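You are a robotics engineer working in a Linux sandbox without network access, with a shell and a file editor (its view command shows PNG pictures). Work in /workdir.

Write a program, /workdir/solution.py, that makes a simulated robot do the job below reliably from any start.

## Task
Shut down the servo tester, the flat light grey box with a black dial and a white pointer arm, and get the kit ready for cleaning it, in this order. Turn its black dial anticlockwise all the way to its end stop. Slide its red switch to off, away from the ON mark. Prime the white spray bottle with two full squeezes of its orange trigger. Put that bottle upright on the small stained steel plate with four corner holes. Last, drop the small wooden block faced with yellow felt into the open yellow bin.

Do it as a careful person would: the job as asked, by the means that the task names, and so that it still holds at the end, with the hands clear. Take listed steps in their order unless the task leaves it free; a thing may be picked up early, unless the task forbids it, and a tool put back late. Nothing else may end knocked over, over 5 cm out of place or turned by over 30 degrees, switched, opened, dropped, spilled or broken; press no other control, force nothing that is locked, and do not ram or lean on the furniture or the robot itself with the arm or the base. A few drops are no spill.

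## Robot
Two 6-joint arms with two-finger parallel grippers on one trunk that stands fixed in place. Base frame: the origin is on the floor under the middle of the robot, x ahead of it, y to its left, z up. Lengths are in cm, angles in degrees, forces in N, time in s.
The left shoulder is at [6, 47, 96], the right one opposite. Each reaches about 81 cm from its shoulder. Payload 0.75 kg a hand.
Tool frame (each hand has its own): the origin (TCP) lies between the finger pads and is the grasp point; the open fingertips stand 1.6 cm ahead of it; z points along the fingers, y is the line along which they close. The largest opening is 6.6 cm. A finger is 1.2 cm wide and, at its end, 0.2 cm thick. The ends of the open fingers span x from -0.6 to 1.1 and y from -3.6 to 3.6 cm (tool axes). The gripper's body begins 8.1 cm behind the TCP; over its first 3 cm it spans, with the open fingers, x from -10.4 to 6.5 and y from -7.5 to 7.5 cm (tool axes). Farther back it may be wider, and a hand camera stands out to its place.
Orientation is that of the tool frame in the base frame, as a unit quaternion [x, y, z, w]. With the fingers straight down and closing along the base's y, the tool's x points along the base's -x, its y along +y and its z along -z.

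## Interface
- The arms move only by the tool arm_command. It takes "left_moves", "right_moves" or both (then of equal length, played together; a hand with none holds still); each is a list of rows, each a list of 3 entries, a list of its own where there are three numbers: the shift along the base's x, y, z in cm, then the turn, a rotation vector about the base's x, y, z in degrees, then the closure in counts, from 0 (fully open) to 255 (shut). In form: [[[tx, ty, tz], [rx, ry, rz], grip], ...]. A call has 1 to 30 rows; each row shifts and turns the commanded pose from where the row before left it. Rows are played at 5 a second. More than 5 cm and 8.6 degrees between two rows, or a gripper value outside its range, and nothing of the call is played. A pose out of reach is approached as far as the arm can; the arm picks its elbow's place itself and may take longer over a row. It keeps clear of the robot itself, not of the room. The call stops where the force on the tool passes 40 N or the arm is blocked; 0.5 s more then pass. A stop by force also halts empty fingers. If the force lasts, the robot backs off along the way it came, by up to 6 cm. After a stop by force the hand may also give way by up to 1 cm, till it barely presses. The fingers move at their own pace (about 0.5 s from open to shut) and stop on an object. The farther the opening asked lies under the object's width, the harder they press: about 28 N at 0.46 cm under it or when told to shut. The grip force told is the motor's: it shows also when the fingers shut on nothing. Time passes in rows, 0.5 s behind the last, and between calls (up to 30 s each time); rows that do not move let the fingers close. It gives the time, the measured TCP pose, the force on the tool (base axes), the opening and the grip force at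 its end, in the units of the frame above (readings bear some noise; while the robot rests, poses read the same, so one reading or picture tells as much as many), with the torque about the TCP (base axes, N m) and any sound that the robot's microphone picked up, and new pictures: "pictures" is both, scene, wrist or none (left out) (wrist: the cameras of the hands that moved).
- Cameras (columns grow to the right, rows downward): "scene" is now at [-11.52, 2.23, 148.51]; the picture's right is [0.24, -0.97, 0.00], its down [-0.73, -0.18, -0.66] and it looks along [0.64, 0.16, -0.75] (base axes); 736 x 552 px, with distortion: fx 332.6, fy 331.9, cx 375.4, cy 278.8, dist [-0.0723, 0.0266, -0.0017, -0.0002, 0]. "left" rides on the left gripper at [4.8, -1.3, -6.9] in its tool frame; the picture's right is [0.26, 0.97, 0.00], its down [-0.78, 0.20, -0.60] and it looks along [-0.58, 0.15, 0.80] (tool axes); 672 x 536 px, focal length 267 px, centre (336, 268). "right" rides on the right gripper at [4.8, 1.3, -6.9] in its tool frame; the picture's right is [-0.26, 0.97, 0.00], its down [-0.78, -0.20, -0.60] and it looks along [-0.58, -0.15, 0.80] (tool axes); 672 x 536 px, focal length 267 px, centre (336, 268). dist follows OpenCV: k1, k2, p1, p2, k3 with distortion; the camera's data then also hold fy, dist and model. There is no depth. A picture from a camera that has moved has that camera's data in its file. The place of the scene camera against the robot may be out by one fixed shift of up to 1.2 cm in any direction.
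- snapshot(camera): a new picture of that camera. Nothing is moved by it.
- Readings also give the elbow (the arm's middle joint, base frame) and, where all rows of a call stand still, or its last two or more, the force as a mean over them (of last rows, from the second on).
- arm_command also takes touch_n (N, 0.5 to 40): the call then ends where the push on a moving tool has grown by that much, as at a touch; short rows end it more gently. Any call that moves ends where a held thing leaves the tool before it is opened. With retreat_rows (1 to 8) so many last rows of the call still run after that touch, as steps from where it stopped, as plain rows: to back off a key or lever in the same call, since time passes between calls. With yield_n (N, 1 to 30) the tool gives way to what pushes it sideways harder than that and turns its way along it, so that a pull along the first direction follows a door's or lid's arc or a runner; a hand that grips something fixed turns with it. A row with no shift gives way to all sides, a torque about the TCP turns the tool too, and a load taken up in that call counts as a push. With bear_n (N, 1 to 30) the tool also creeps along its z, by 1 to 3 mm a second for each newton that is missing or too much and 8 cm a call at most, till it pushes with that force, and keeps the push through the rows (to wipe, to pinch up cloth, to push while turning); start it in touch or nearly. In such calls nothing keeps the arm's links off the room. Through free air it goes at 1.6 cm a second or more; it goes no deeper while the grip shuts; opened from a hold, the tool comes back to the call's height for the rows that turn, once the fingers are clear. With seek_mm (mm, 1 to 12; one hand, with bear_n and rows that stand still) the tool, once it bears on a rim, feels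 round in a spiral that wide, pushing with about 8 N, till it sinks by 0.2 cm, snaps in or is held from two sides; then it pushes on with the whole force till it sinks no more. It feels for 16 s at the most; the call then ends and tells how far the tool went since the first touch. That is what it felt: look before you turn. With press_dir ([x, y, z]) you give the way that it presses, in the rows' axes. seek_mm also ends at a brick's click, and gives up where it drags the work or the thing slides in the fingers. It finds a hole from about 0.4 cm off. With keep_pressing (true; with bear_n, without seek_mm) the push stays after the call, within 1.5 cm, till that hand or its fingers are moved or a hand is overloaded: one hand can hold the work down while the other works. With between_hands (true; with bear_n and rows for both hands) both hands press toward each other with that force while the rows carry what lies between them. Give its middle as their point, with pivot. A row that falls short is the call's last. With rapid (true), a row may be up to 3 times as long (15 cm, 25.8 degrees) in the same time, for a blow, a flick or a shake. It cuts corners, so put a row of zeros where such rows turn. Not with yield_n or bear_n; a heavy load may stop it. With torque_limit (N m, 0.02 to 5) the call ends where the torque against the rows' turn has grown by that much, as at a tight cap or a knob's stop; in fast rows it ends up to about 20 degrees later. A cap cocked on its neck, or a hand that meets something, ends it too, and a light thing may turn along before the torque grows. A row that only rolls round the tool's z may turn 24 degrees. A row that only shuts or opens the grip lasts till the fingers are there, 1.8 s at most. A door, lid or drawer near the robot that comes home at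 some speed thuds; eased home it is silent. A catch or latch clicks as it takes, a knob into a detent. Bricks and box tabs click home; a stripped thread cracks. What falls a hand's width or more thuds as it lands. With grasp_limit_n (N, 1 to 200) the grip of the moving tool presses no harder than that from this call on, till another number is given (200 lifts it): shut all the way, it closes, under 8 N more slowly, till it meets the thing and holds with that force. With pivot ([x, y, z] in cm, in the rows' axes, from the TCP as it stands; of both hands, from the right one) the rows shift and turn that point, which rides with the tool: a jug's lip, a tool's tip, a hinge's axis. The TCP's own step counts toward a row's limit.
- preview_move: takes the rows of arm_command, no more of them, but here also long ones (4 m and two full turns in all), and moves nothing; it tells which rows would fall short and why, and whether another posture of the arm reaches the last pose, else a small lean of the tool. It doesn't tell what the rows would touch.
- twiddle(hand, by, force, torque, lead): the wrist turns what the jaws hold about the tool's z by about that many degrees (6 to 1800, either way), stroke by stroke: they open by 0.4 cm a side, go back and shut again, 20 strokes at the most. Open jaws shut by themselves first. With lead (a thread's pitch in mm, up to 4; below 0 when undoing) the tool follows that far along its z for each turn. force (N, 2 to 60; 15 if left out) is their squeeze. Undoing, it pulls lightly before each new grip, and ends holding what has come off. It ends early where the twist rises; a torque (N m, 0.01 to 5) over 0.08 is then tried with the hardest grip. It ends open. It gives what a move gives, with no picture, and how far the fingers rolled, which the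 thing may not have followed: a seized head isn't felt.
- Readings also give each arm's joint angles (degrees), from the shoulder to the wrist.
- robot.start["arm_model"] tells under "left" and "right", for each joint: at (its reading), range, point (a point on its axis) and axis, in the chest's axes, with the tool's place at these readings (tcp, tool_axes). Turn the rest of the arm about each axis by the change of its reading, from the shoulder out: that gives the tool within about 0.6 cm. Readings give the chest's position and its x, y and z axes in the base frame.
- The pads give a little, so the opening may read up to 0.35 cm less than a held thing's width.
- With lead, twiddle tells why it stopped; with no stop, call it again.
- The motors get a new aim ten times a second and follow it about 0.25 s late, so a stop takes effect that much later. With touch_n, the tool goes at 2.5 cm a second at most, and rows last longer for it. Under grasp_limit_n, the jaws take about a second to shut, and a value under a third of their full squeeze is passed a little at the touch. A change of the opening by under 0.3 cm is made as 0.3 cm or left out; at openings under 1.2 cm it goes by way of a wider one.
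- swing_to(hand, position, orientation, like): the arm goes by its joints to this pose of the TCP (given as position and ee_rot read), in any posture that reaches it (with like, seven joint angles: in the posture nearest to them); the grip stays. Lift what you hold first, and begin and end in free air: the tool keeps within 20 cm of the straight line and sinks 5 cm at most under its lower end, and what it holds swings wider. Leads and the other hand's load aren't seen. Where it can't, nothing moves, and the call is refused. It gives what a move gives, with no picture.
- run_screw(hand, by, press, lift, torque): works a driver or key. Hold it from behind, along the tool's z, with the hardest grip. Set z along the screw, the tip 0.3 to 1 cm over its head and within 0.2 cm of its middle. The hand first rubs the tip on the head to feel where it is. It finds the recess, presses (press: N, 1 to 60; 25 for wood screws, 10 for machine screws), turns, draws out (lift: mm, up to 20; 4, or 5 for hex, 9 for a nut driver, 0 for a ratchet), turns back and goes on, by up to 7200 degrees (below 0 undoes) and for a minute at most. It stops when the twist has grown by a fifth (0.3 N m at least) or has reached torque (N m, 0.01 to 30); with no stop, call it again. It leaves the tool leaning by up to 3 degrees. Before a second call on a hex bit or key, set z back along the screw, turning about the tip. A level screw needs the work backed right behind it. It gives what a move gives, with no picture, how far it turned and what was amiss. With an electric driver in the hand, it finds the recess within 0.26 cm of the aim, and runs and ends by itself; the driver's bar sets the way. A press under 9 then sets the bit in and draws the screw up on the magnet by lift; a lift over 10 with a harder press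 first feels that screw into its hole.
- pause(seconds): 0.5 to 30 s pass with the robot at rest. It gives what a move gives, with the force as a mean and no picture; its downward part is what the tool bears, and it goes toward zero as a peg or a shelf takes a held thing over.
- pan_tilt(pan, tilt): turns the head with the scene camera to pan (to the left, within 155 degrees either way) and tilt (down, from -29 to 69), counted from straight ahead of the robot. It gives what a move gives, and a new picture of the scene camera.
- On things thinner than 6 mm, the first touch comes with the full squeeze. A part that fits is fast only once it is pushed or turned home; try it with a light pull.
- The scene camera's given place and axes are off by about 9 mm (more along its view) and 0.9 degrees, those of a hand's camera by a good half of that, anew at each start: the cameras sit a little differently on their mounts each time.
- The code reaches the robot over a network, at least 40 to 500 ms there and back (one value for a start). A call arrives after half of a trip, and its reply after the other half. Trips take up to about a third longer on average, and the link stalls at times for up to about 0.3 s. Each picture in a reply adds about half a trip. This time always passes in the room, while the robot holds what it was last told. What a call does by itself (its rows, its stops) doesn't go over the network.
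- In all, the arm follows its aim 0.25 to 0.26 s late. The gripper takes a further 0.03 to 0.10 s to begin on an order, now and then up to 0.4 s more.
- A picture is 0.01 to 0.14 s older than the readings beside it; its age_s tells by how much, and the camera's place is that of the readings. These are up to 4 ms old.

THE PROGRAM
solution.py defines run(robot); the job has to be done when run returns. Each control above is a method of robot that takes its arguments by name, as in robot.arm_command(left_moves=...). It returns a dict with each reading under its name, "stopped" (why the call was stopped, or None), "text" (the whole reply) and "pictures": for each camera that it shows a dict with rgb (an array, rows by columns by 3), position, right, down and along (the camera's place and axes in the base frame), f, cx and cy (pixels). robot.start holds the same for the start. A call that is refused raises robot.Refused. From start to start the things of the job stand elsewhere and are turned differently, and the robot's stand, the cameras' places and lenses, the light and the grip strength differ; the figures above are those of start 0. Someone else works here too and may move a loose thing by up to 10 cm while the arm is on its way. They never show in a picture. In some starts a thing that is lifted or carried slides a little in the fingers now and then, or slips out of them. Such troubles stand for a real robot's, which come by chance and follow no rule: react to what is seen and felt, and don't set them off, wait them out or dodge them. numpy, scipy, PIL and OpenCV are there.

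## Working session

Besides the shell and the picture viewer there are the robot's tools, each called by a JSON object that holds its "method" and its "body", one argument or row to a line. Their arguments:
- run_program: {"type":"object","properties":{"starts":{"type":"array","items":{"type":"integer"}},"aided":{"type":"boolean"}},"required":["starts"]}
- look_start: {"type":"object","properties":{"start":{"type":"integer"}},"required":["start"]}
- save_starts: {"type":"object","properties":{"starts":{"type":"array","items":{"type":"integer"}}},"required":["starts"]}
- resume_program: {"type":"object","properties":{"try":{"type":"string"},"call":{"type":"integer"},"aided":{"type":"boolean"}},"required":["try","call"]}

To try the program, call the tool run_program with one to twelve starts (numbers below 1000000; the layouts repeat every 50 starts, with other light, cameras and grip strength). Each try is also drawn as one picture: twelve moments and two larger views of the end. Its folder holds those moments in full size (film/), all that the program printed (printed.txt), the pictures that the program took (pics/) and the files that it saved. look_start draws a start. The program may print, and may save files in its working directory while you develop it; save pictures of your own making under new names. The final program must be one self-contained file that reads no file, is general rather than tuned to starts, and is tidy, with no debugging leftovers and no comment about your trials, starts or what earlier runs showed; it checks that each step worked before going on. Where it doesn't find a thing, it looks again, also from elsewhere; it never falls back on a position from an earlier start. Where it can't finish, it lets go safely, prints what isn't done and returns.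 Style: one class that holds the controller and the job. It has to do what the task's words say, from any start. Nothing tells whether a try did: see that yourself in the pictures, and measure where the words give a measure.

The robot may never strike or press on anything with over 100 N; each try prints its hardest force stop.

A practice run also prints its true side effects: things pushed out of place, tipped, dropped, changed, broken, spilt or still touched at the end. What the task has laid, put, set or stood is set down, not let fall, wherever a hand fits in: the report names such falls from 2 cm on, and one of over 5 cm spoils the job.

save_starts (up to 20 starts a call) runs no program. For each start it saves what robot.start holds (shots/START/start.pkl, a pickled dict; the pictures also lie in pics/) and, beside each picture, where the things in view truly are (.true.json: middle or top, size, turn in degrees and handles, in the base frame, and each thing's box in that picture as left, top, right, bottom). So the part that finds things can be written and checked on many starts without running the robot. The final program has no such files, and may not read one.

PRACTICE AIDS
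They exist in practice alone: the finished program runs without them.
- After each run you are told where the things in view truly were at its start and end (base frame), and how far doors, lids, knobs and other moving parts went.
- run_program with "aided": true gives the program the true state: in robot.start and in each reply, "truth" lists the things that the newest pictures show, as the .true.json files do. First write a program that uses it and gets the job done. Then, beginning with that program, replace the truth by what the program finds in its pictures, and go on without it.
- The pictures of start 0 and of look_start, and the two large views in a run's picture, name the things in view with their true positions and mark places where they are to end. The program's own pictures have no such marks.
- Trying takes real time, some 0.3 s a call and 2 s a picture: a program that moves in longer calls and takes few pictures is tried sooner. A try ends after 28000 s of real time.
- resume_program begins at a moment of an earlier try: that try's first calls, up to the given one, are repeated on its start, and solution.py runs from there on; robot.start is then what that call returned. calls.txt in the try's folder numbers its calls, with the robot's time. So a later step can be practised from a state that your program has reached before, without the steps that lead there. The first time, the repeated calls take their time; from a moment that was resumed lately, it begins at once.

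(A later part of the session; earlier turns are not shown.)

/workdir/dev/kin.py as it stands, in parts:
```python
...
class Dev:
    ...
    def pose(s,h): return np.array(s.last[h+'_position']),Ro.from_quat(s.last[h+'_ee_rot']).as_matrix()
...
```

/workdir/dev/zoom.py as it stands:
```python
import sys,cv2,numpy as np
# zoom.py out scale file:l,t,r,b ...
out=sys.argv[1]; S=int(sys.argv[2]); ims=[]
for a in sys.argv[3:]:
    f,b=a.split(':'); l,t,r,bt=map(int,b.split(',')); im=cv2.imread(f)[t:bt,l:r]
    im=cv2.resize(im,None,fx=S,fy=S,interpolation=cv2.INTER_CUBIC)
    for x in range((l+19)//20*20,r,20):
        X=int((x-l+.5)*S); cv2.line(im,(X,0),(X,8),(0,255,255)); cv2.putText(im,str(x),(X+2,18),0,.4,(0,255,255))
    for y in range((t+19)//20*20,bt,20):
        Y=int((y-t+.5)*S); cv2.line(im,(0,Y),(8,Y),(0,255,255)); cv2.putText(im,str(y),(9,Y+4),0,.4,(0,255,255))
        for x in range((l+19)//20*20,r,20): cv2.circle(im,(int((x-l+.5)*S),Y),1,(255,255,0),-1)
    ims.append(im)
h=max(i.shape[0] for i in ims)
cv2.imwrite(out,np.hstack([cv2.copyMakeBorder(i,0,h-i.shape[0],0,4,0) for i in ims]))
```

View /workdir/m.png

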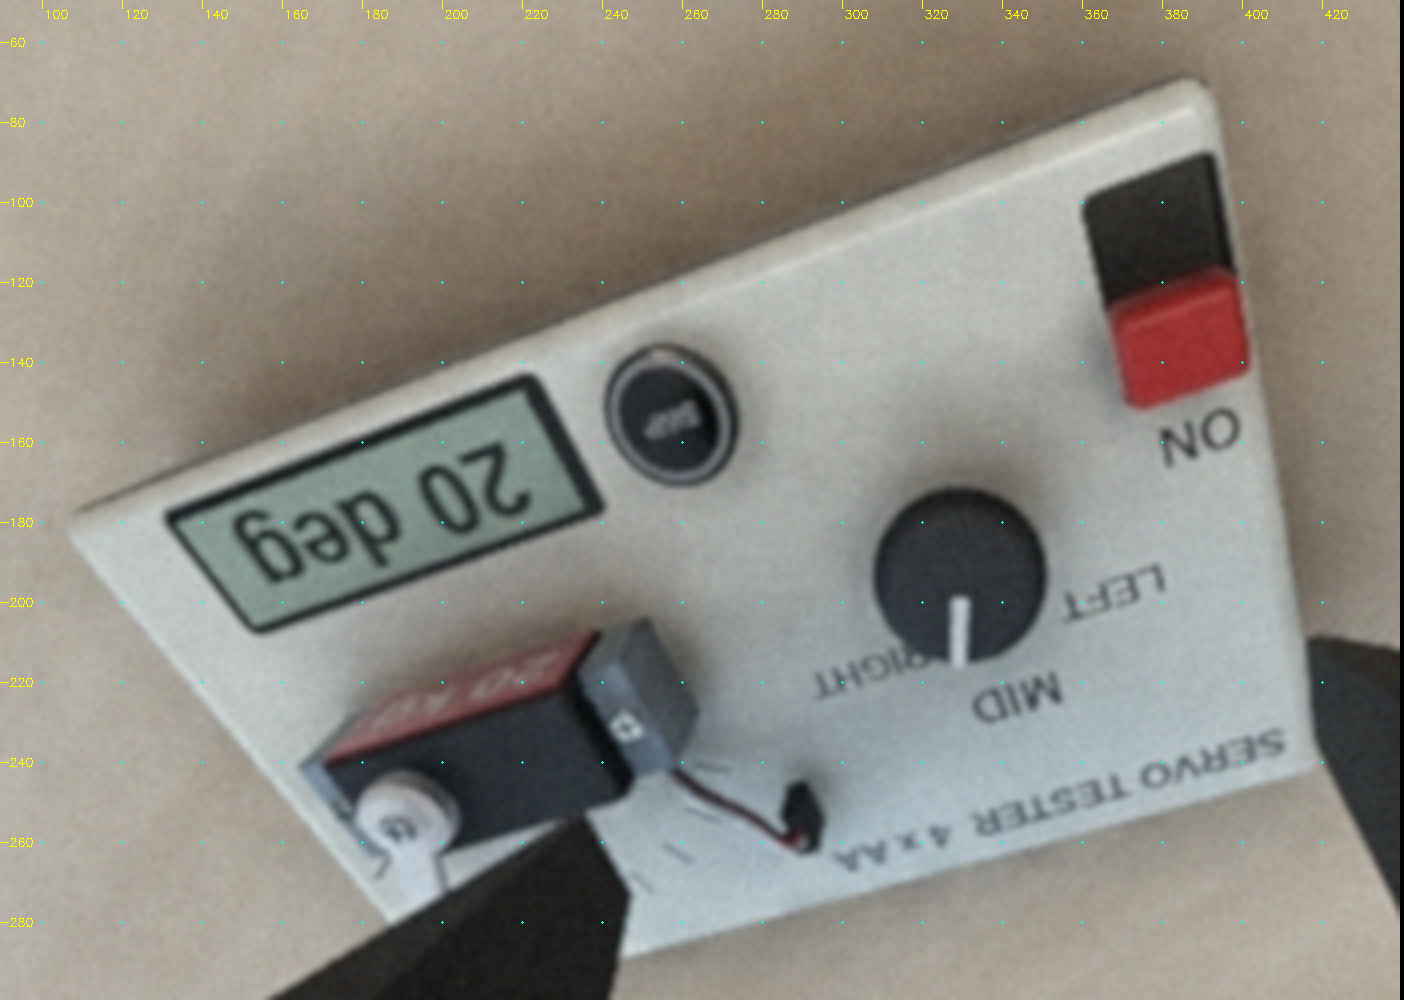

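View /workdir/m2.png

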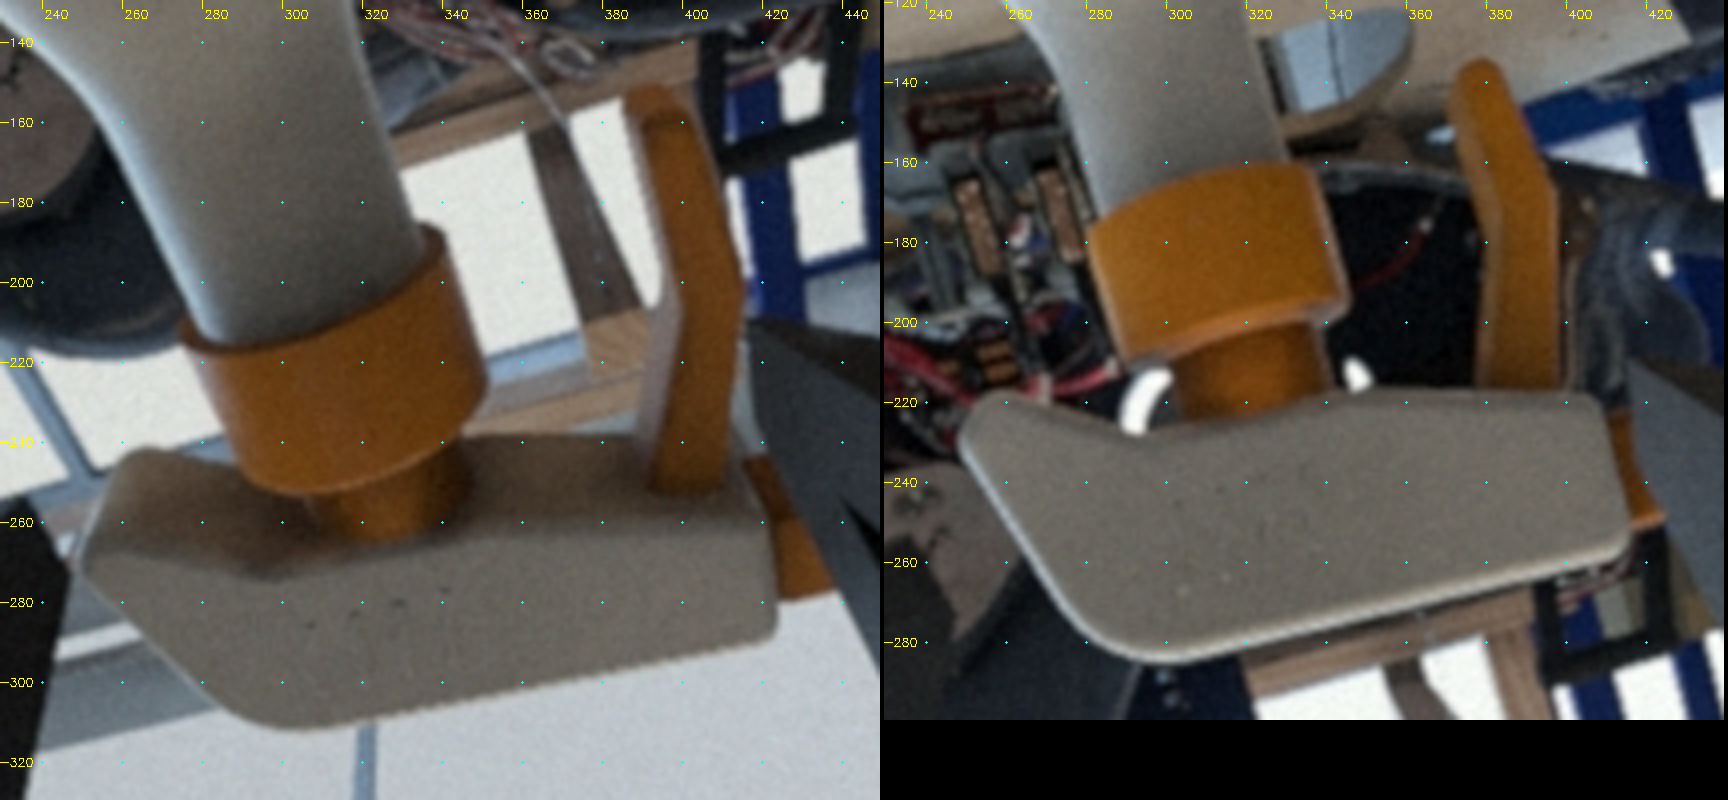

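View /workdir/m3.png

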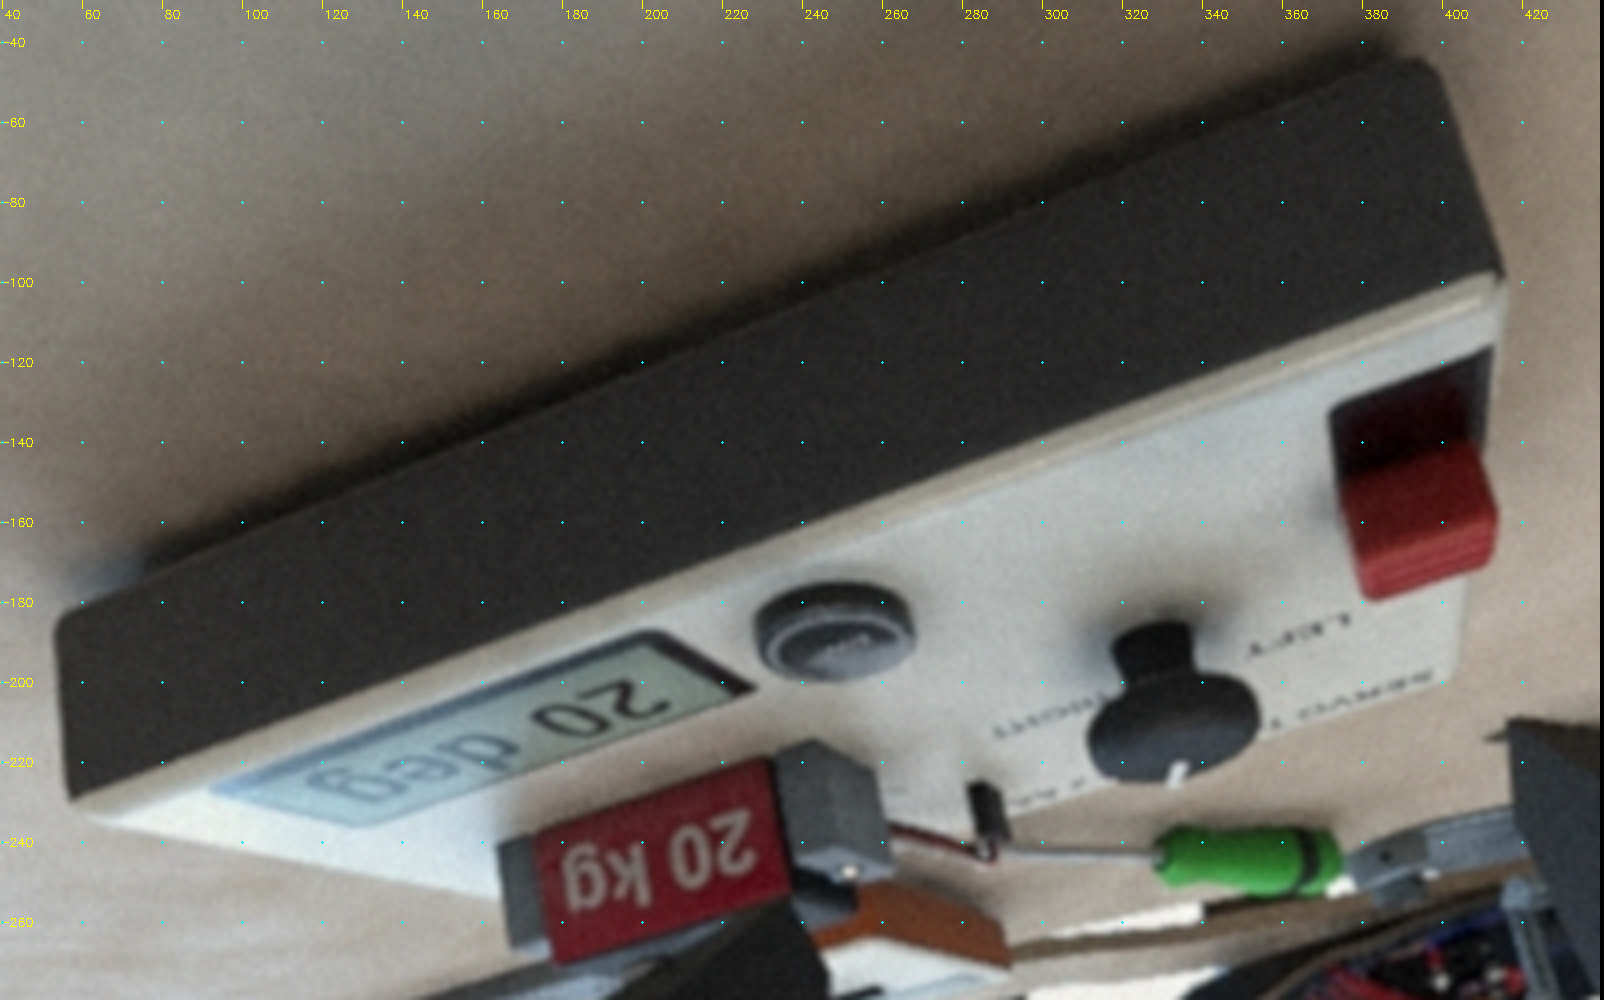

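```bash
cd /workdir; cat > dev/pnp0.py <<'E'
import cv2,json,numpy as np
from scipy.spatial.transform import Rotation as Ro
from scipy.optimize import least_squares
P='runs/004_start8/pics/'
def cam(n):
    j=json.load(open(P+n+'_right.json')); return np.array(j['position']),np.array([j['right'],j['down'],j['along']]).T,j
c,R,j=cam('004'); print(j)
X=np.array([[38,-26.5,93.2],[38,-43.5,93.2],[48,-26.5,93.2],[42.4,-31.1,94.8],[39.5,-34.2,93.6],[40.6,-27.6,94.3],[42.8,-39.5,96]])
U=np.array([[391,66],[104,180],[419,241],[329.5,193],[257,153],[385,137],[189,256]])
def pr(X,c,R):
    v=(X-c)@R; return v[:,:2]/v[:,2:]*j['f']+[j['cx'],j['cy']]
s=least_squares(lambda x:(pr(X,c+x[:3],Ro.from_rotvec(x[3:],degrees=True).as_matrix()@R)-U).ravel(),np.zeros(6)); print(s.x,s.fun.round(1))
c2=c+s.x[:3];R2=Ro.from_rotvec(s.x[3:],degrees=True).as_matrix()@R
im=cv2.imread(P+'004_right.png')
S=70
xs=np.arange(49,37,-1/S); ys=np.arange(-25.5,-44.5,-1/S)
G=np.stack(np.meshgrid(xs,ys,indexing='ij'),-1); G=np.concatenate([G,np.full(G.shape[:2]+(1,),93.2)],-1)
uv=pr(G.reshape(-1,3),c2,R2).reshape(len(xs),len(ys),2).astype('f')
o=cv2.remap(im,uv[...,0],uv[...,1],cv2.INTER_CUBIC)
for x in range(38,49):
  for y in range(-44,-25): cv2.circle(o,(int((-25.5-y)*S),int((49-x)*S)),2,(0,255,255),-1)
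cv2.imwrite('m.png',o)
E
python3 dev/pnp0.py
```

```text
{'position': [37.78, -29.92, 108.71], 'right': [0.256, 0.9667, -0.0035], 'down': [0.7802, -0.2046, 0.5911], 'along': [0.5707, -0.154, -0.8066], 'f': 267.1, 'cx': 336.0, 'cy': 268.0, 'age_s': 0.029}
[-0.06110641  0.57828739  0.27636972  1.2222449   1.0882672  -3.26753091] [ 0.1  0.2 -1.6  0.1  1.4  1.  -0.5  1.2  0.4  1.3 -1.3 -1.3  1.9 -2.3]
```

View /workdir/m.png

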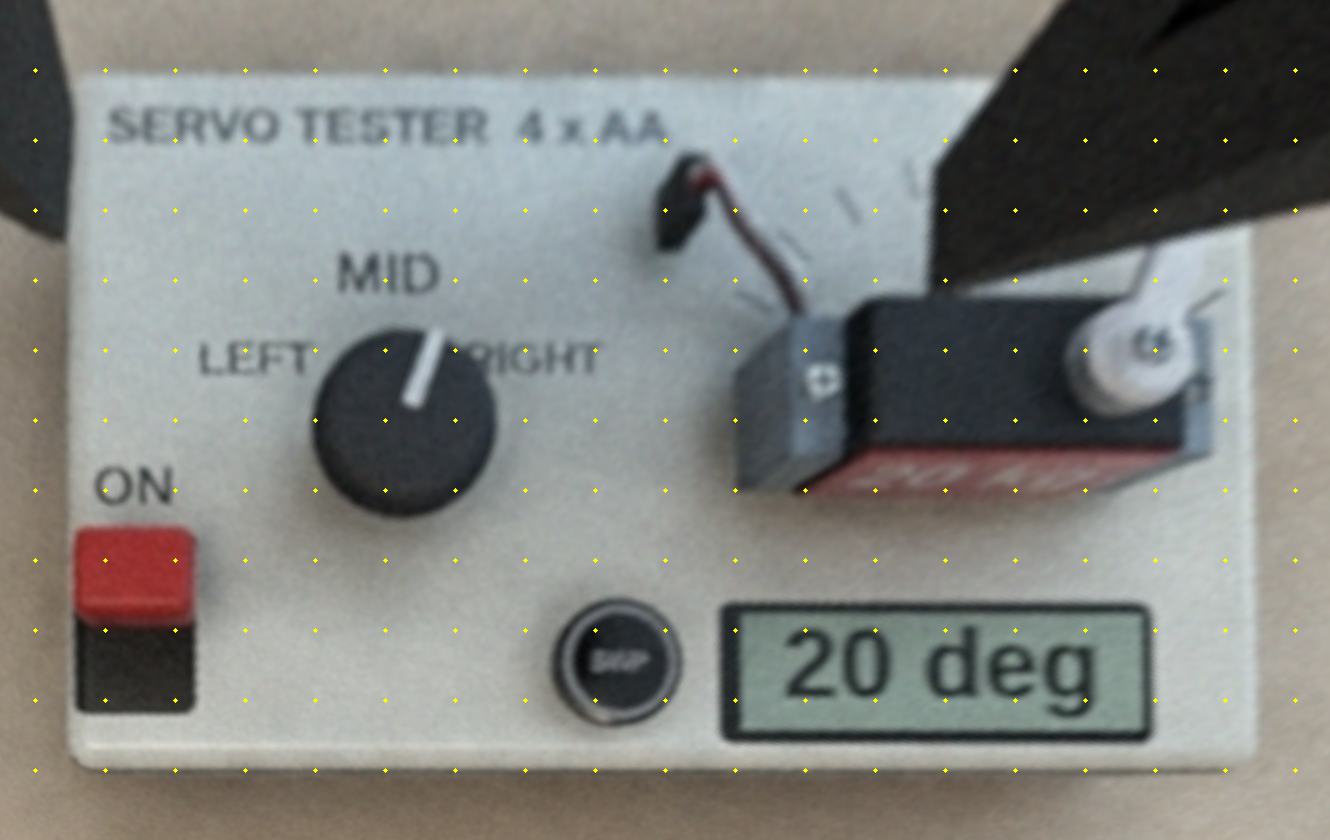

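```bash
cd /workdir; P=runs/003_start3/pics; python3 - <<'E'
import cv2,numpy as np
P='runs/003_start3/pics/'
for n in ['000','033','036','037']:
    im=cv2.imread(P+n+'_right.png'); g=(255*(im/255.)**0.5).astype('u1'); cv2.imwrite(f'/tmp/g{n}.png',g)
E
python3 dev/zoom.py m.png 5 /tmp/g000.png:180,170,500,330;  python3 dev/zoom.py m2.png 5 /tmp/g033.png:220,180,440,340 /tmp/g036.png:290,190,400,340; python3 dev/zoom.py m3.png 2 /tmp/g000.png:0,150,672,536; cat $P/033_right.json
```

```text
{"position": [23.83, -23.56, 123.83], "right": [0.2543, 0.9671, -0.0054], "down": [0.7782, -0.2012, 0.595], "along": [0.5743, -0.1555, -0.8037], "f": 267.1, "cx": 336.0, "cy": 268.0, "age_s": 0.038}
```

View /workdir/m.png

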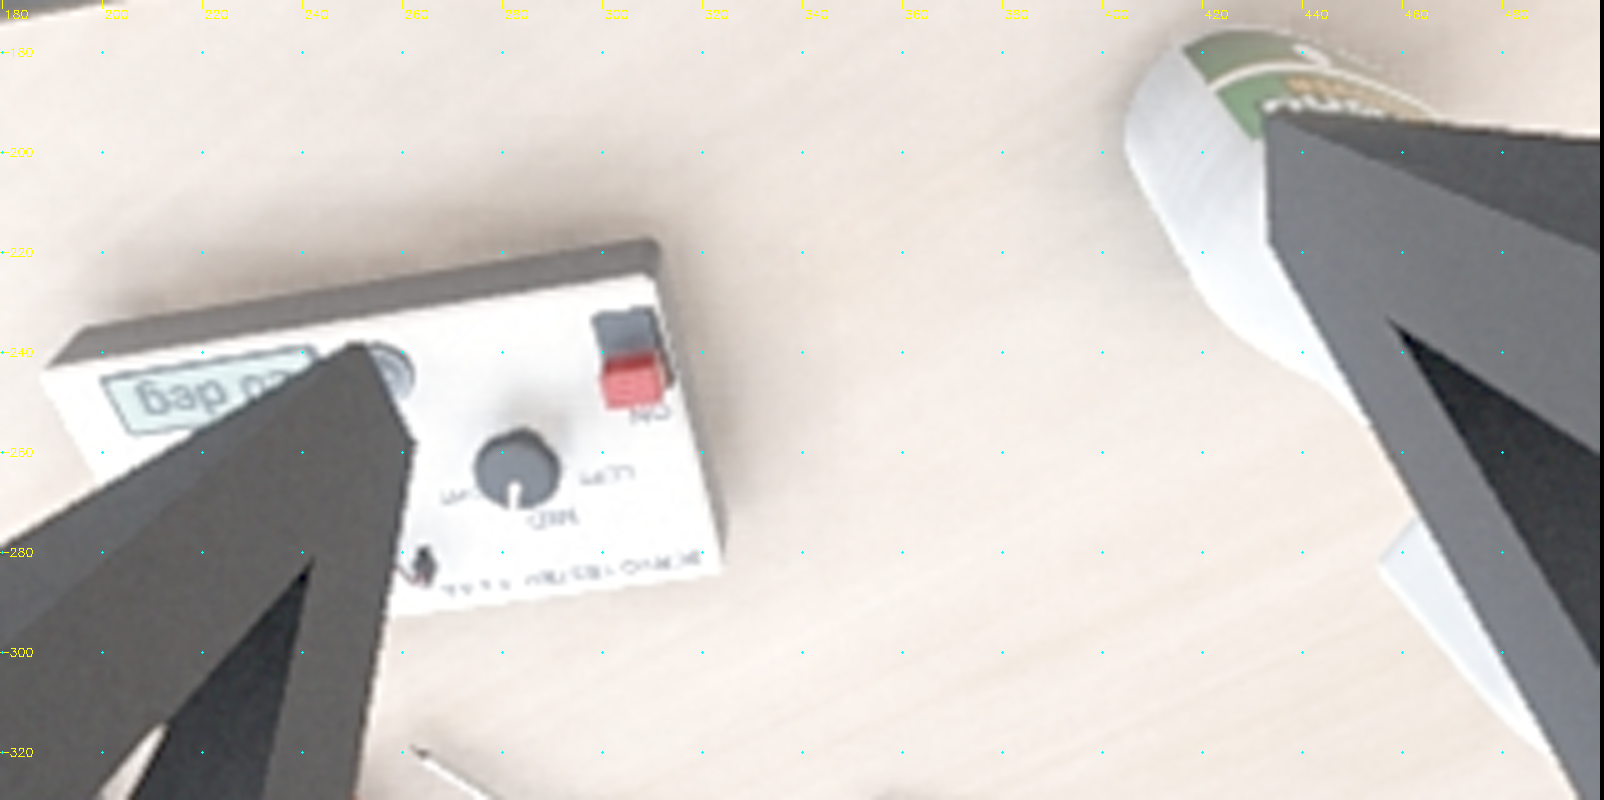

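View /workdir/m2.png

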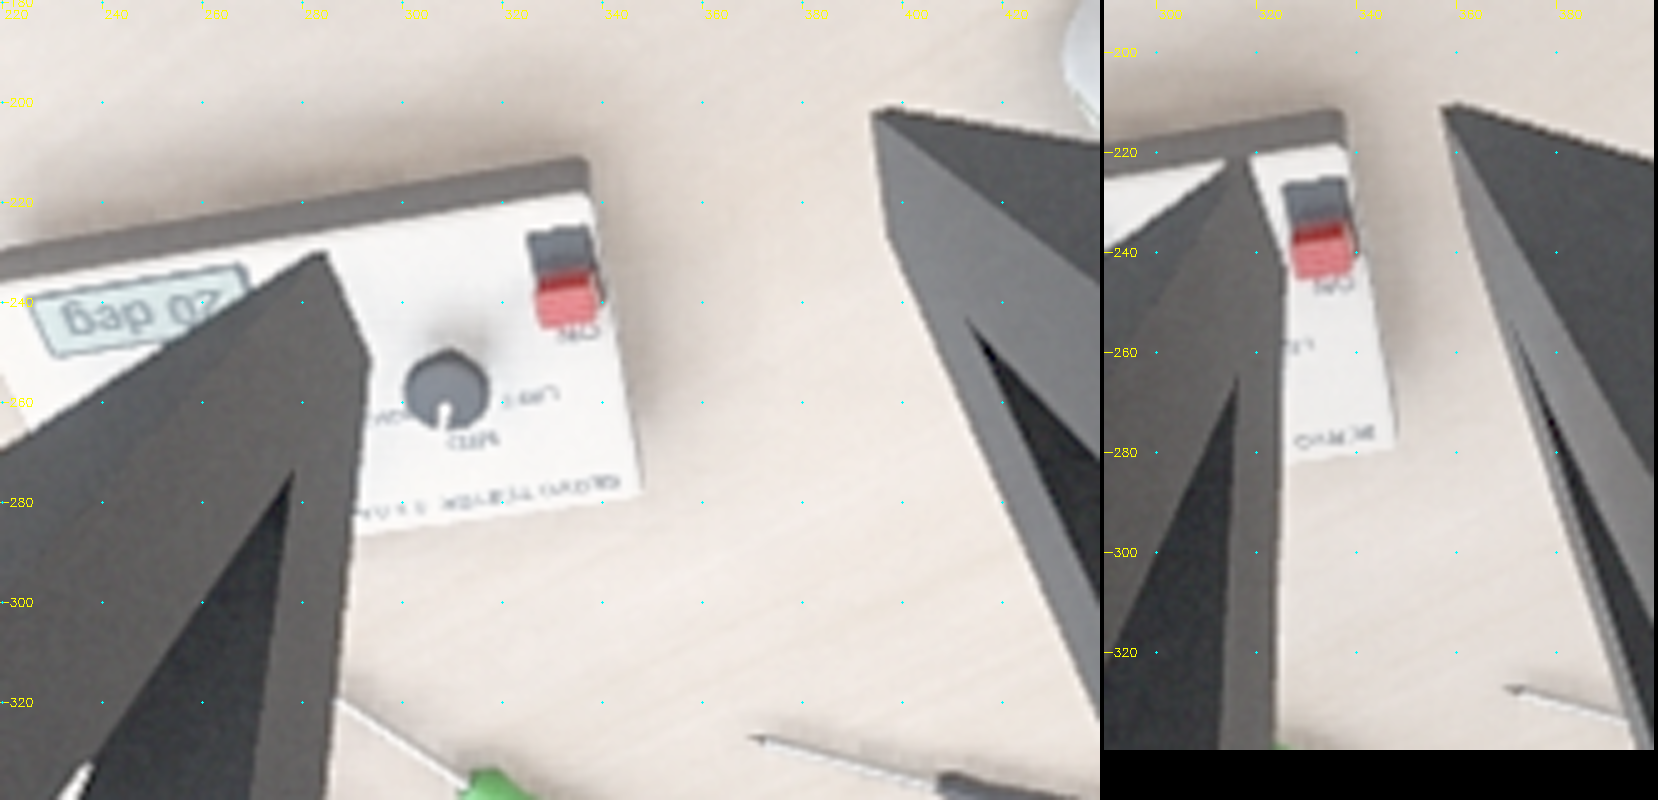

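View /workdir/m3.png

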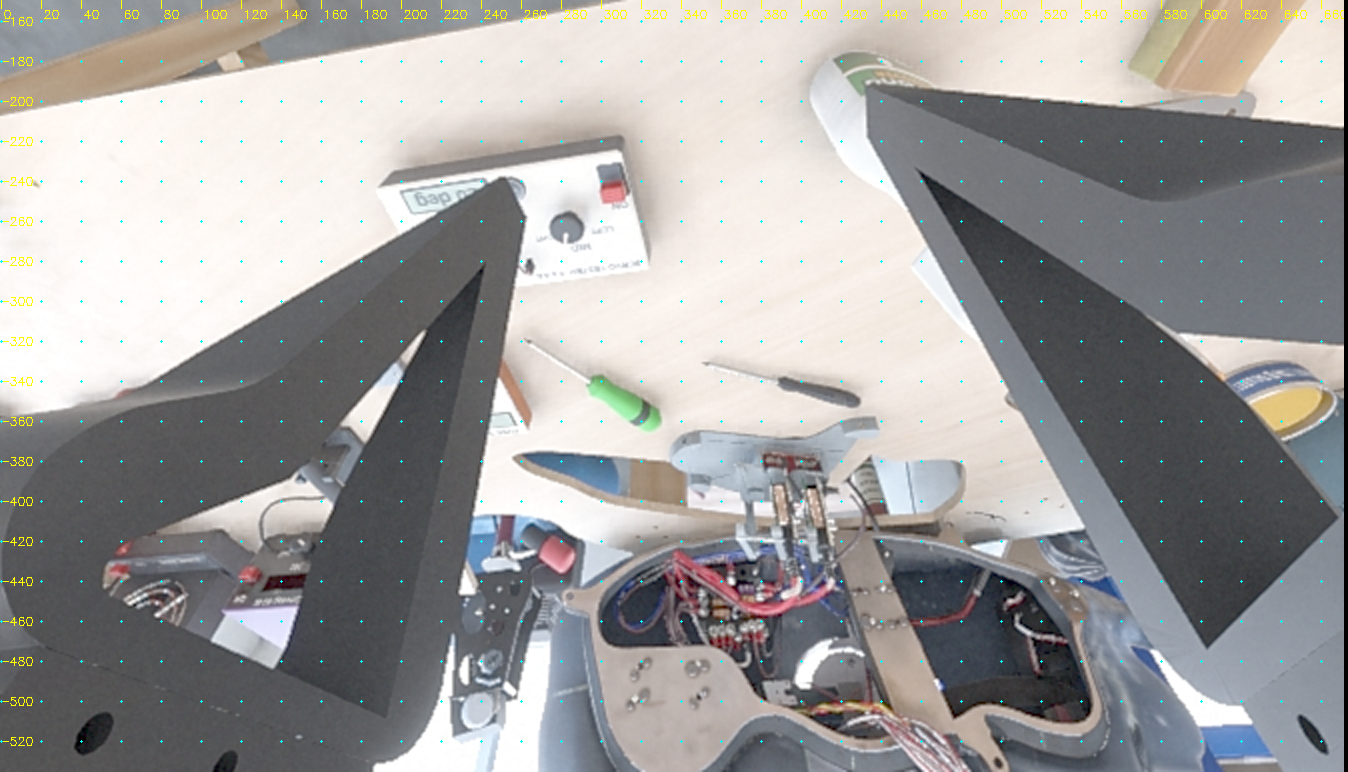

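```bash
cd /workdir; cat > dev/fing0.py <<'E'
import numpy as np,pickle
from scipy.spatial.transform import Rotation as Ro
from scipy.optimize import least_squares
for s in (0,3,8):
  st=pickle.load(open(f'shots/{s}/start.pkl','rb'))
  for h in ('left','right'):
    p=st['pictures'][h]; Rt=Ro.from_quat(st[h+'_ee_rot']).as_matrix()
    c=Rt.T@(p['position']-st[h+'_position']); R=Rt.T@np.array([p['right'],p['down'],p['along']]).T
    print(s,h,c.round(3),R.T.round(4).tolist(),p['f'],p['cx'],p['cy'],p.get('dist'))
c=np.array([4.8,1.3,-6.9]); 
def pr(X,c,R):
    v=(X-c)@R; return v[...,:2]/v[...,2:]*267.1+[336,268]
obs={6.59:[(252.5,238.5),(262.5,258),(432.5,193),(433.5,218)],4.0:[(284.5,230),(294,251),(394,202),(397,226.5)],1.4:[(318,221),(326,242.5),(357,211),(361.5,235)]}
def res(x):
    X=x[:12].reshape(4,3); R2=Ro.from_rotvec(x[12:],degrees=True).as_matrix()@R
    return np.concatenate([(pr(X+np.array([-1,-1,1,1])[:,None]*[0,g/2,0],c,R2)-o).ravel() for g,o in obs.items()]+[x[12:]])
s=least_squares(res,np.r_[[0.5,0,1.6]*4,0,0,0]); print(s.x[:12].reshape(4,3).round(2),s.x[12:],s.fun.round(1))
E
python3 dev/fing0.py
```

```text
0 left [ 4.938 -1.275 -6.871] [[0.2542, 0.9671, -0.0004], [-0.7762, 0.2038, -0.5966], [-0.5769, 0.1521, 0.8025]] 267.1 336.0 268.0 None
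0 right [ 4.781  1.282 -6.825] [[-0.2558, 0.9667, 0.0004], [-0.7755, -0.205, -0.597], [-0.5771, -0.1531, 0.8022]] 267.1 336.0 268.0 None
3 left [ 4.903 -1.354 -6.878] [[0.2547, 0.967, -0.0002], [-0.7754, 0.2042, -0.5975], [-0.5778, 0.1524, 0.8018]] 267.1 336.0 268.0 None
3 right [ 4.789  1.314 -6.902] [[-0.2584, 0.966, 0.0], [-0.7751, -0.2073, -0.5969], [-0.5766, -0.1542, 0.8024]] 267.1 336.0 268.0 None
8 left [ 4.654 -1.241 -6.862] [[0.2561, 0.9667, 0.0003], [-0.7755, 0.2056, -0.5968], [-0.5769, 0.1526, 0.8025]] 267.1 336.0 268.0 None
8 right [ 4.781  1.255 -6.862] [[-0.2548, 0.9669, -0.0011], [-0.7755, -0.205, -0.5971], [-0.5776, -0.1515, 0.8021]] 267.1 336.0 268.0 None
[[ 0.69  0.26  1.87]
 [-0.18  0.32  1.74]
 [ 0.73  0.31  1.82]
 [-0.17  0.27  1.71]] [-2.26194524e-01  2.35650828e-06  3.61486162e-01] [-0.1 -0.5  0.1 -0.1 -0.1 -0.5  0.1 -0.   0.  -0.1 -0.3 -0.4  0.   0.1
 -0.1  0.1  0.1  0.6  0.2  0.4  0.1  0.4  0.1 -0.1 -0.2  0.   0.4]
```

```bash
cd /workdir; cat >> dev/fing0.py <<'E'
R2=Ro.from_rotvec(s.x[12:],degrees=True).as_matrix()@R; c2=c-[0.02,0.29,0.2]
def ray(u): return R2@np.array([(u[0]-336)/267.1,(u[1]-268)/267.1,1])
def on(u,n,d):
    r=ray(u); n=np.array(n,float); return c2+r*(d-n@c2)/(n@r)
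print('far inner',on((222,480),[0,1,0],-3.295),on((250.5,330),[0,1,0],-3.295),on((578,477),[0,1,0],3.295),on((495,330),[0,1,0],3.295))
print('near inner',on((140,335),[0,1,0],-3.295),on((180,296),[0,1,0],-3.295),on((560,246),[0,1,0],3.295),on((500,220),[0,1,0],3.295))
a=on((252.5,238.5),[0,1,0],-3.295); b=on((180,296),[0,1,0],-3.295); n=np.cross(b-a,[0,1,0]); n/=np.linalg.norm(n)
for u in [(249,238),(180,279),(70,342),(436,192),(500,197.5),(672,213)]: print('outer',u,on(u,n,n@a))
E
python3 dev/fing0.py | tail -8
```

```text
far inner [-1.56722801 -3.295      -5.15161426] [-0.8974382  -3.295      -1.48184422] [-1.04502019  3.295      -5.73840601] [-0.7988497   3.295      -3.05298158]
near inner [ 2.04952361 -3.295      -4.0053436 ] [ 1.83152734 -3.295      -2.76554036] [ 2.30324992  3.295      -4.23059261] [ 1.92787119  3.295      -2.77288445]
outer (249, 238) [ 0.611277   -3.5481717   1.87414899]
outer (180, 279) [ 1.49014527 -4.21492065 -1.46752247]
outer (70, 342) [ 2.12840919 -4.83928577 -3.89435752]
outer (436, 192) [0.64946914 3.46463901 1.72893313]
outer (500, 197.5) [ 1.35031511  4.20936091 -0.93585412]
outer (672, 213) [ 2.10332978  4.98137355 -3.79899951]
```

```bash
cd /workdir; cat > dev/vis.py <<'E'
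import cv2, json, numpy as np
from collections import namedtuple
from scipy.spatial import ConvexHull
from scipy.spatial.transform import Rotation

def turn(axis, degrees):
    T = np.eye(4); T[:3, :3] = Rotation.from_euler(axis, degrees, degrees=True).as_matrix(); return T
def shift(x, y=0.0, z=0.0):
    T = np.eye(4); T[:3, 3] = x if np.ndim(x) else (x, y, z); return T
def twist(v):
    T = shift(v[:3]); T[:3, :3] = Rotation.from_rotvec(v[3:], degrees=True).as_matrix(); return T
def apply(T, points): return np.asarray(points) @ T[:3, :3].T + T[:3, 3]
inv = np.linalg.inv
def yaw_of(T): return np.degrees(np.arctan2(T[1,0],T[0,0]))

# contrast of a material against what lies round it, as weights on log red, green, blue
TINTS = dict(dark=(-.6, -.6, -.6), light=(2., 2., 2.), red=(1.6, -1.6, 0), orange=(1.6, 0, -1.6), white=(-6., 0, 6.5), 
             yellow=(0, 1.6, -1.6), wood=(3.,0,-3.), steel=(-6,-1,5), felt=(-1.,4,-3), green=(-3,3,0), none=(0,0,0))
Part = namedtuple('Part', 'points planes tint')
def solid(points, tint):
    hull = ConvexHull(np.asarray(points, float))
    return Part(hull.points[hull.vertices], np.unique(hull.equations.round(5), axis=0), tint)
def slab(x, y, z, tint, r=0.0):
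    """x, y, z: the box's ranges; r rounds its upright edges."""
    a = np.radians(np.arange(0, 360, 22.5) + 11.25); c, s = np.cos(a), np.sin(a)
    ring = np.c_[np.where(c > 0, x[1] - r, x[0] + r) + r * c*1.02, np.where(s > 0, y[1] - r, y[0] + r) + r * s*1.02]
    return solid([(*p, h) for p in ring for h in z], tint)
def loft(x, y, rings, tint, power=2.0):
    a = np.radians(np.arange(0, 360, 15)); c, s = (np.sign(v) * abs(v) ** (2 / power) for v in (np.cos(a), np.sin(a)))
    return solid(np.vstack([np.c_[x + r[1] * c, y + r[-1] * s, np.full(len(a), r[0])] for r in rings]), tint)
def prism(profile, half, tint):
    return solid([(x, y, z) for x, z in profile for y in (-half, half)], tint)

View = namedtuple('View', 'log pose f centre dist rgb')
def view_of(pic):
    T = shift(np.array(pic['position'], float)); T[:3, :3] = Rotation.from_matrix(np.array([pic['right'], pic['down'], pic['along']]).T).as_matrix()
    log = np.log(cv2.GaussianBlur(pic['rgb'].astype(np.float32), (0, 0), 0.7) + 15)
    return View(log, T, np.array([pic['f'], pic.get('fy', pic['f'])]), np.array([pic['cx'], pic['cy']]), np.array(pic.get('dist', np.zeros(5)), float), pic['rgb'])
def load(path):
    j = json.load(open(path.replace('.png', '.json'))); j['rgb'] = cv2.imread(path)[..., ::-1].copy(); return view_of(j)
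def project(view, X):
    z = np.maximum(X[..., 2], 0.5); x, y = X[..., 0] / z, X[..., 1] / z
    k1, k2, p1, p2, k3 = view.dist; r = x * x + y * y; k = 1 + r * (k1 + r * (k2 + r * k3))
    return np.stack([x * k + 2 * p1 * x * y + p2 * (r + 2 * x * x), y * k + p1 * (r + 2 * y * y) + 2 * p2 * x * y], -1) * view.f + view.centre
def first_hit(model, eye, targets):
    """Index of the part that the ray from eye through each target meets first (-1: none)."""
    depth = np.full((len(model) + 1, len(targets)), np.inf); depth[-1] = 1e9
    for i, part in enumerate(model):
        a = part.planes[:, :3] @ eye + part.planes[:, 3]; b = (targets - eye) @ part.planes[:, :3].T
        t = -a / np.where(abs(b) < 1e-9, 1e-9, b)
        near, far = np.where(b < 0, t, 0).max(1), np.where(b >= 0, t, np.inf).min(1)
        depth[i] = np.where(near < far, near, np.inf)
    k = depth.argmin(0); return np.where(k == len(model), -1, k)
def outline(model, view, rel, count=300):
    """Visible edge points of a model that stands at rel in the camera's frame: points (model frame), image normals, part numbers."""
    eye = inv(rel)[:3, 3]; segs = []
    for i, part in enumerate(model):
        X = apply(rel, part.points)
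        if X[:, 2].min() < 0.6 or part.tint == 'none': continue
        uv = project(view, X); k = cv2.convexHull(uv.astype(np.float32), returnPoints=False).ravel(); k2 = np.roll(k, -1)
        segs.append(np.c_[part.points[k], part.points[k2], uv[k2] - uv[k], np.full(len(k), i)])
    if not segs: return np.zeros((0,3)),np.zeros((0,2)),np.zeros(0,int)
    segs = np.vstack(segs); length = np.linalg.norm(segs[:, 6:8], axis=1) + 1e-9; end = np.cumsum(length)
    s = np.arange(0.5, end[-1], max(1.5, end[-1] / count)); k = np.searchsorted(end, s); t = ((end[k] - s) / length[k])[:, None]
    P = segs[k, :3] * t + segs[k, 3:6] * (1 - t); N = segs[k][:, [7, 6]] * [1, -1] / length[k, None]; own = segs[k, 8].astype(int)
    step = (np.c_[N, np.zeros(len(N))] * apply(rel, P)[:, 2:] / view.f[0]) @ rel[:3, :3]
    inside, outside = first_hit(model, eye, P - 0.5 * step), first_hit(model, eye, P + 1.0 * step)
    tints = np.array([p.tint for p in model] + [''])
    keep = (inside == own) & (tints[outside] != tints[own]) & ((outside < own) )
    return P[keep], N[keep], own[keep]
def sample(image, uv):
    return cv2.remap(image, uv[..., 0].astype(np.float32), uv[..., 1].astype(np.float32), cv2.INTER_LINEAR, borderMode=cv2.BORDER_REPLICATE)
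def find_edges(view, uv, N, W, reach):
    s = np.arange(-reach - 2, reach + 2.1, 1.0)
    v = (sample(view.log, uv[:, None] + s[None, :, None] * N[:, None]) * W[:, None]).sum(-1)
    r = v[:, :-2] - v[:, 2:]; a, b, c = r[:, :-2], r[:, 1:-1], r[:, 2:]; s = s[2:-2]
    merit = np.where((b >= a) & (b > c), np.tanh(np.maximum(b, 0)*1.5), 0) * np.exp(-(s / reach) ** 2)
    k = merit.argmax(1); i = np.arange(len(k)); a, b, c = a[i, k], b[i, k], c[i, k]
    return s[k] + np.clip(0.5 * (a - c) / np.minimum(a - 2 * b + c, -1e-6), -.5, .5), np.where(merit[i, k] > 0, np.tanh(np.maximum(b, 0)*1.5), 0)
def fit(model, view, rel_of, x0, sigma, mask=None, start=None, reaches=(10, 10, 6, 6, 4, 3, 3), full=False):
    x = np.array(x0 if start is None else start, float); sigma = np.asarray(sigma, float); h, w = view.log.shape[:2]
    tint = np.array([TINTS[p.tint] for p in model])
    for reach in reaches:
        rel = rel_of(x); P, N, own = outline(model, view, rel, 500); uv = project(view, apply(rel, P))
        ok = (uv > 3).all(1) & (uv < [w - 4, h - 4]).all(1)
        if mask is not None and len(uv): ok &= sample(mask, uv[None])[0] == 0
        P, N, own, uv = P[ok], N[ok], own[ok], uv[ok]
        if len(P)<10: return x,0,0
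        d, strength = find_edges(view, uv, N, tint[own], reach)
        J = np.stack([((project(view, apply(rel_of(x + 0.01 * e), P)) - uv) * N).sum(1) / 0.01 for e in np.eye(len(x))], 1)
        dx = np.zeros(len(x))
        for scale in np.geomspace(reach, max(reach / 4, 0.7), 4):
            wt = 0.1 * strength ** 2 / (1 + ((d - J @ dx) / scale) ** 2) ** 2
            dx = np.linalg.solve(J.T @ (J * wt[:, None]) + np.diag(sigma ** -2), J.T @ (wt * d) + (x0 - x) / sigma ** 2)
        x = x + dx
    good = strength * np.exp(-((d - J @ dx) / 1.5) ** 2)
    if full: return x, good, uv + d[:, None] * N, own
    return x, good.mean(), len(P)
def draw(model, view, rel, S=3, pad=15, found=None):
    P, N, own = outline(model, view, rel, 900); uv = project(view, apply(rel, P)); h, w = view.log.shape[:2]
    uv=uv[(uv>0).all(1)&(uv<[w,h]).all(1)]
    l, t = np.maximum(uv.min(0) - pad, 0).astype(int); r, b = np.minimum(uv.max(0) + pad, [w, h]).astype(int)
    if S>20: S=S/max(r-l,b-t)
    im = cv2.resize(view.rgb[t:b, l:r, ::-1], None, fx=S, fy=S, interpolation=cv2.INTER_CUBIC)
    for p in uv: cv2.circle(im, tuple(((p - [l, t] + .5) * S).astype(int).tolist()), 1 if S>1.5 else 0, (0, 255, 0), -1)
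    return im
def sheet(ims, out, cols):
    h = max(i.shape[0] for i in ims); w = max(i.shape[1] for i in ims); M = np.zeros((((len(ims) + cols - 1) // cols) * h, cols * w, 3), 'u1')
    for k, i in enumerate(ims): M[k // cols * h:k // cols * h + i.shape[0], k % cols * w:k % cols * w + i.shape[1]] = i
    cv2.imwrite(out, M)
def shape_fit(make, p0, views, psig, rounds=4):
    """dev: refine shape parameters; views: list of [view, rel_of, x, x0, sigma, mask]"""
    from scipy.optimize import least_squares
    keys=list(psig); p=dict(p0)
    def dist(model,view,rel,pts,own):
        out=np.zeros(len(pts))
        for i in np.unique(own):
            uv=project(view,apply(rel,model[i].points)); H=ConvexHull(uv).equations
            out[own==i]=(pts[own==i]@H[:,:2].T+H[:,2]).max(1)
        return out
    for it in range(rounds):
        model=make(p); A=np.diag([psig[k]**-2. for k in keys]); b=np.array([(p0[k]-p[k])/psig[k]**2 for k in keys]); sc=[]
        alt=[make({**p,k:p[k]+.02}) for k in keys]
        for v in views:
            view,rel_of,x,x0,sig,mask=v; x,good,pts,own=fit(model,view,rel_of,x0,sig,mask,start=x,full=True,reaches=(6,5,4,4)); v[2]=x; sc.append(good.mean())
            r=dist(model,view,rel_of(x),pts,own); Jp=np.stack([(dist(m,view,rel_of(x),pts,own)-r)/.02 for m in alt],1)
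            Jx=np.stack([(dist(model,view,rel_of(x+.01*e),pts,own)-r)/.01 for e in np.eye(len(x))],1)
            w=0.3*np.minimum(good/np.exp(-(r/1.5)**2).clip(1e-3),1)**2/(1+(r/2)**2)**2
            Hx=Jx.T@(Jx*w[:,None])+np.diag(np.array(sig)**-2.); B=Jp.T@(Jx*w[:,None]); gx=-Jx.T@(w*r)+(x0-x)/np.array(sig)**2
            A+=Jp.T@(Jp*w[:,None])-B@np.linalg.solve(Hx,B.T); b+=-Jp.T@(w*r)-B@np.linalg.solve(Hx,gx)
        d=np.linalg.solve(A,b)
        for k,e in zip(keys,d): p[k]+=e
        print(np.round(sc,2))
    print({k:round(float(v),2) for k,v in p.items()})
    return p
E
cat > dev/t_tester.py <<'E'
import sys; sys.path.insert(0,'/workdir/dev')
from vis import *
def tester(p):
    globals().update(p)
    return [slab((-5,5),(-8.5,8.5),(0,zb),'dark',0.3), slab((-5+ins,5-ins),(-8.5+ins,8.5-ins),(zb-.05,zt),'white',0.3),
      slab((lx0,lx1),(ly0,ly1),(zt-.1,lz),'dark',0.08), loft(kx,ky,[(zt-.1,kr),(kz,kr)],'dark'),
      slab((sx0,sx1),(sy0,sy1),(zt-.1,sz),'dark',0.15),
      slab((vx0,vx1),(vy0,vy1),(zt-.1,vz),'dark'),
      loft(dx,dy,[(zt-.1,sr),(dz,sr)],'dark'), loft(dx,dy,[(dz+dh*np.sin(a),dr*np.cos(a)) for a in np.radians([-70,-40,-15,15,40,70])],'dark'),
      slab((wx-wl,wx+wl),(wy-ww,wy+ww),(zt,wz),'red',0.15)]
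p=dict(zb=2.9,zt=3.2,ins=0.05,lx0=-4.55,lx1=-2.65,ly0=-6.9,ly1=-0.9,lz=3.3,kx=-3.5,ky=0.8,kr=.88,kz=3.55,sx0=-4.15,sx1=-1.65,sy0=6.55,sy1=8.25,sz=3.3,
  vx0=-1.1,vx1=0.7,vy0=-5.9,vy1=-1.0,vz=5.0,dx=-.6,dy=3.9,dz=4.6,dh=.45,dr=1.15,sr=.55,wx=-2.4,wy=7.4,wl=.55,ww=.8,wz=4.4)
if __name__=='__main__':
  views=[]
  m=np.zeros((536,672),'u1'); cv2.fillPoly(m,[np.array([(238,243),(256,270),(205,536),(0,536),(0,355)]),np.array([(410,203),(672,235),(672,536),(580,536),(410,240)])],1)
  T=shift(43,-35,90)
  for n in '002 004 007 009 012 015 017 020 022 024 027 030'.split():
    v=load(f'runs/004_start8/pics/{n}_right.png')
    rel_of=lambda x,v=v: inv(shift(v.pose[:3,3])@twist(x)@shift(-v.pose[:3,3])@v.pose)@T
    best=None
    for st in [(0,.6,.3,1.2,1,-3.3),(-.5,.3,.3,1.2,1,-3.3),(.5,.3,.3,1.2,1,-3.3),(0,0,0,1,1,-3),(0,-.5,0,1,1,-3),(.5,-.5,0,1,1,-3)]:
        r=fit(tester(p),v,rel_of,np.zeros(6),[1,1,1,3,3,3],m,start=st,reaches=(20,15,10,10,6,6,4,3,3))
        if best is None or r[1]>best[1]: best=r
    print(n,best[0].round(2),best[1:])
    views.append([v,rel_of,best[0],np.zeros(6),[1,1,1,3,3,3],m])
  p=shape_fit(tester,p,views,{k:(.03 if k in('zt','dx','dy','wx','wy','kx','ky') else .4) for k in p})
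  for v in views: print(v[2].round(2))
  sheet([draw(tester(p),v[0],v[1](v[2]),520) for v in views],'m.png',3)
E
time python3 dev/t_tester.py
```

```text
002 [-0.17  0.53 -0.01  1.01  0.4  -3.06] (np.float64(0.5005607155424482), 371)
004 [-0.25  0.6   0.02  0.84  0.23 -3.25] (np.float64(0.44635203040441973), 334)
007 [-0.3   0.53  0.07  1.17  0.12 -3.19] (np.float64(0.4526452359932813), 287)
009 [ 0.06  0.58 -0.1   0.79 -1.06 -3.06] (np.float64(0.41581839283678224), 279)
012 [-0.95  0.07 -0.23  0.65 -0.67 -3.16] (np.float64(0.41502110147423876), 204)
015 [ 0.71  0.22  0.03  0.61  0.04 -2.98] (np.float64(0.4343161319085966), 297)
017 [ 0.48 -0.39  0.03 -0.21 -0.52 -3.19] (np.float64(0.3932960349648015), 243)
020 [-0.28  0.6   0.09  0.9   0.16 -3.28] (np.float64(0.43188033487010247), 296)
022 [-0.39  0.47 -0.01  2.54  0.17 -2.22] (np.float64(0.36941532804549276), 221)
024 [-0.76  0.5   0.44  2.97  1.33 -1.82] (np.float64(0.31472292794792706), 240)
027 [-0.5   0.21 -0.18  2.34  0.98 -1.66] (np.float64(0.3653884913123406), 246)
030 [-0.41  0.31  0.04  2.84 -0.08 -2.16] (np.float64(0.47303894577926736), 297)
[0.5  0.45 0.45 0.42 0.42 0.43 0.39 0.43 0.37 0.31 0.36 0.47]
[0.55 0.5  0.53 0.46 0.46 0.51 0.44 0.52 0.44 0.36 0.41 0.54]
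[0.56 0.51 0.55 0.48 0.48 0.54 0.46 0.53 0.47 0.37 0.42 0.55]
[0.56 0.51 0.55 0.49 0.52 0.54 0.46 0.53 0.47 0.38 0.44 0.55]
{'zb': 3.05, 'zt': 3.18, 'ins': 0.02, 'lx0': -4.58, 'lx1': -2.64, 'ly0': -6.84, 'ly1': -0.77, 'lz': 3.33, 'kx': -3.5, 'ky': 0.78, 'kr': 0.88, 'kz': 3.54, 'sx0': -4.18, 'sx1': -1.62, 'sy0': 6.68, 'sy1': 8.33, 'sz': 3.31, 'vx0': -1.13, 'vx1': 0.74, 'vy0': -5.68, 'vy1': -1.02, 'vz': 5.32, 'dx': -0.6, 'dy': 3.89, 'dz': 4.65, 'dh': 0.59, 'dr': 1.2, 'sr': 0.52, 'wx': -2.43, 'wy': 7.42, 'wl': 0.57, 'ww': 0.74, 'wz': 4.32}
[-0.29  0.6   0.01  0.94  0.14 -3.13]
[-0.34  0.66  0.02  0.78 -0.01 -3.24]
[-0.38  0.66  0.01  0.86 -0.18 -3.2 ]
[ 0.15  0.67 -0.02  0.75 -0.68 -3.23]
[-0.89 -0.04 -0.13  1.08 -0.3  -3.14]
[ 0.61  0.29  0.06  0.53 -0.43 -3.09]
[ 0.56 -0.42  0.03 -0.07 -0.23 -3.19]
[-0.37  0.69  0.06  0.73 -0.1  -3.28]
[-0.28  0.59 -0.    2.35  0.38 -2.55]
[-0.5   0.3   0.04  3.41  0.73 -0.43]
[-0.48  0.33 -0.03  2.39  1.39 -2.15]
[-0.3   0.57 -0.01  2.43 -0.01 -2.61]
real	0m7.576s
user	0m7.302s
sys	0m0.194s
```

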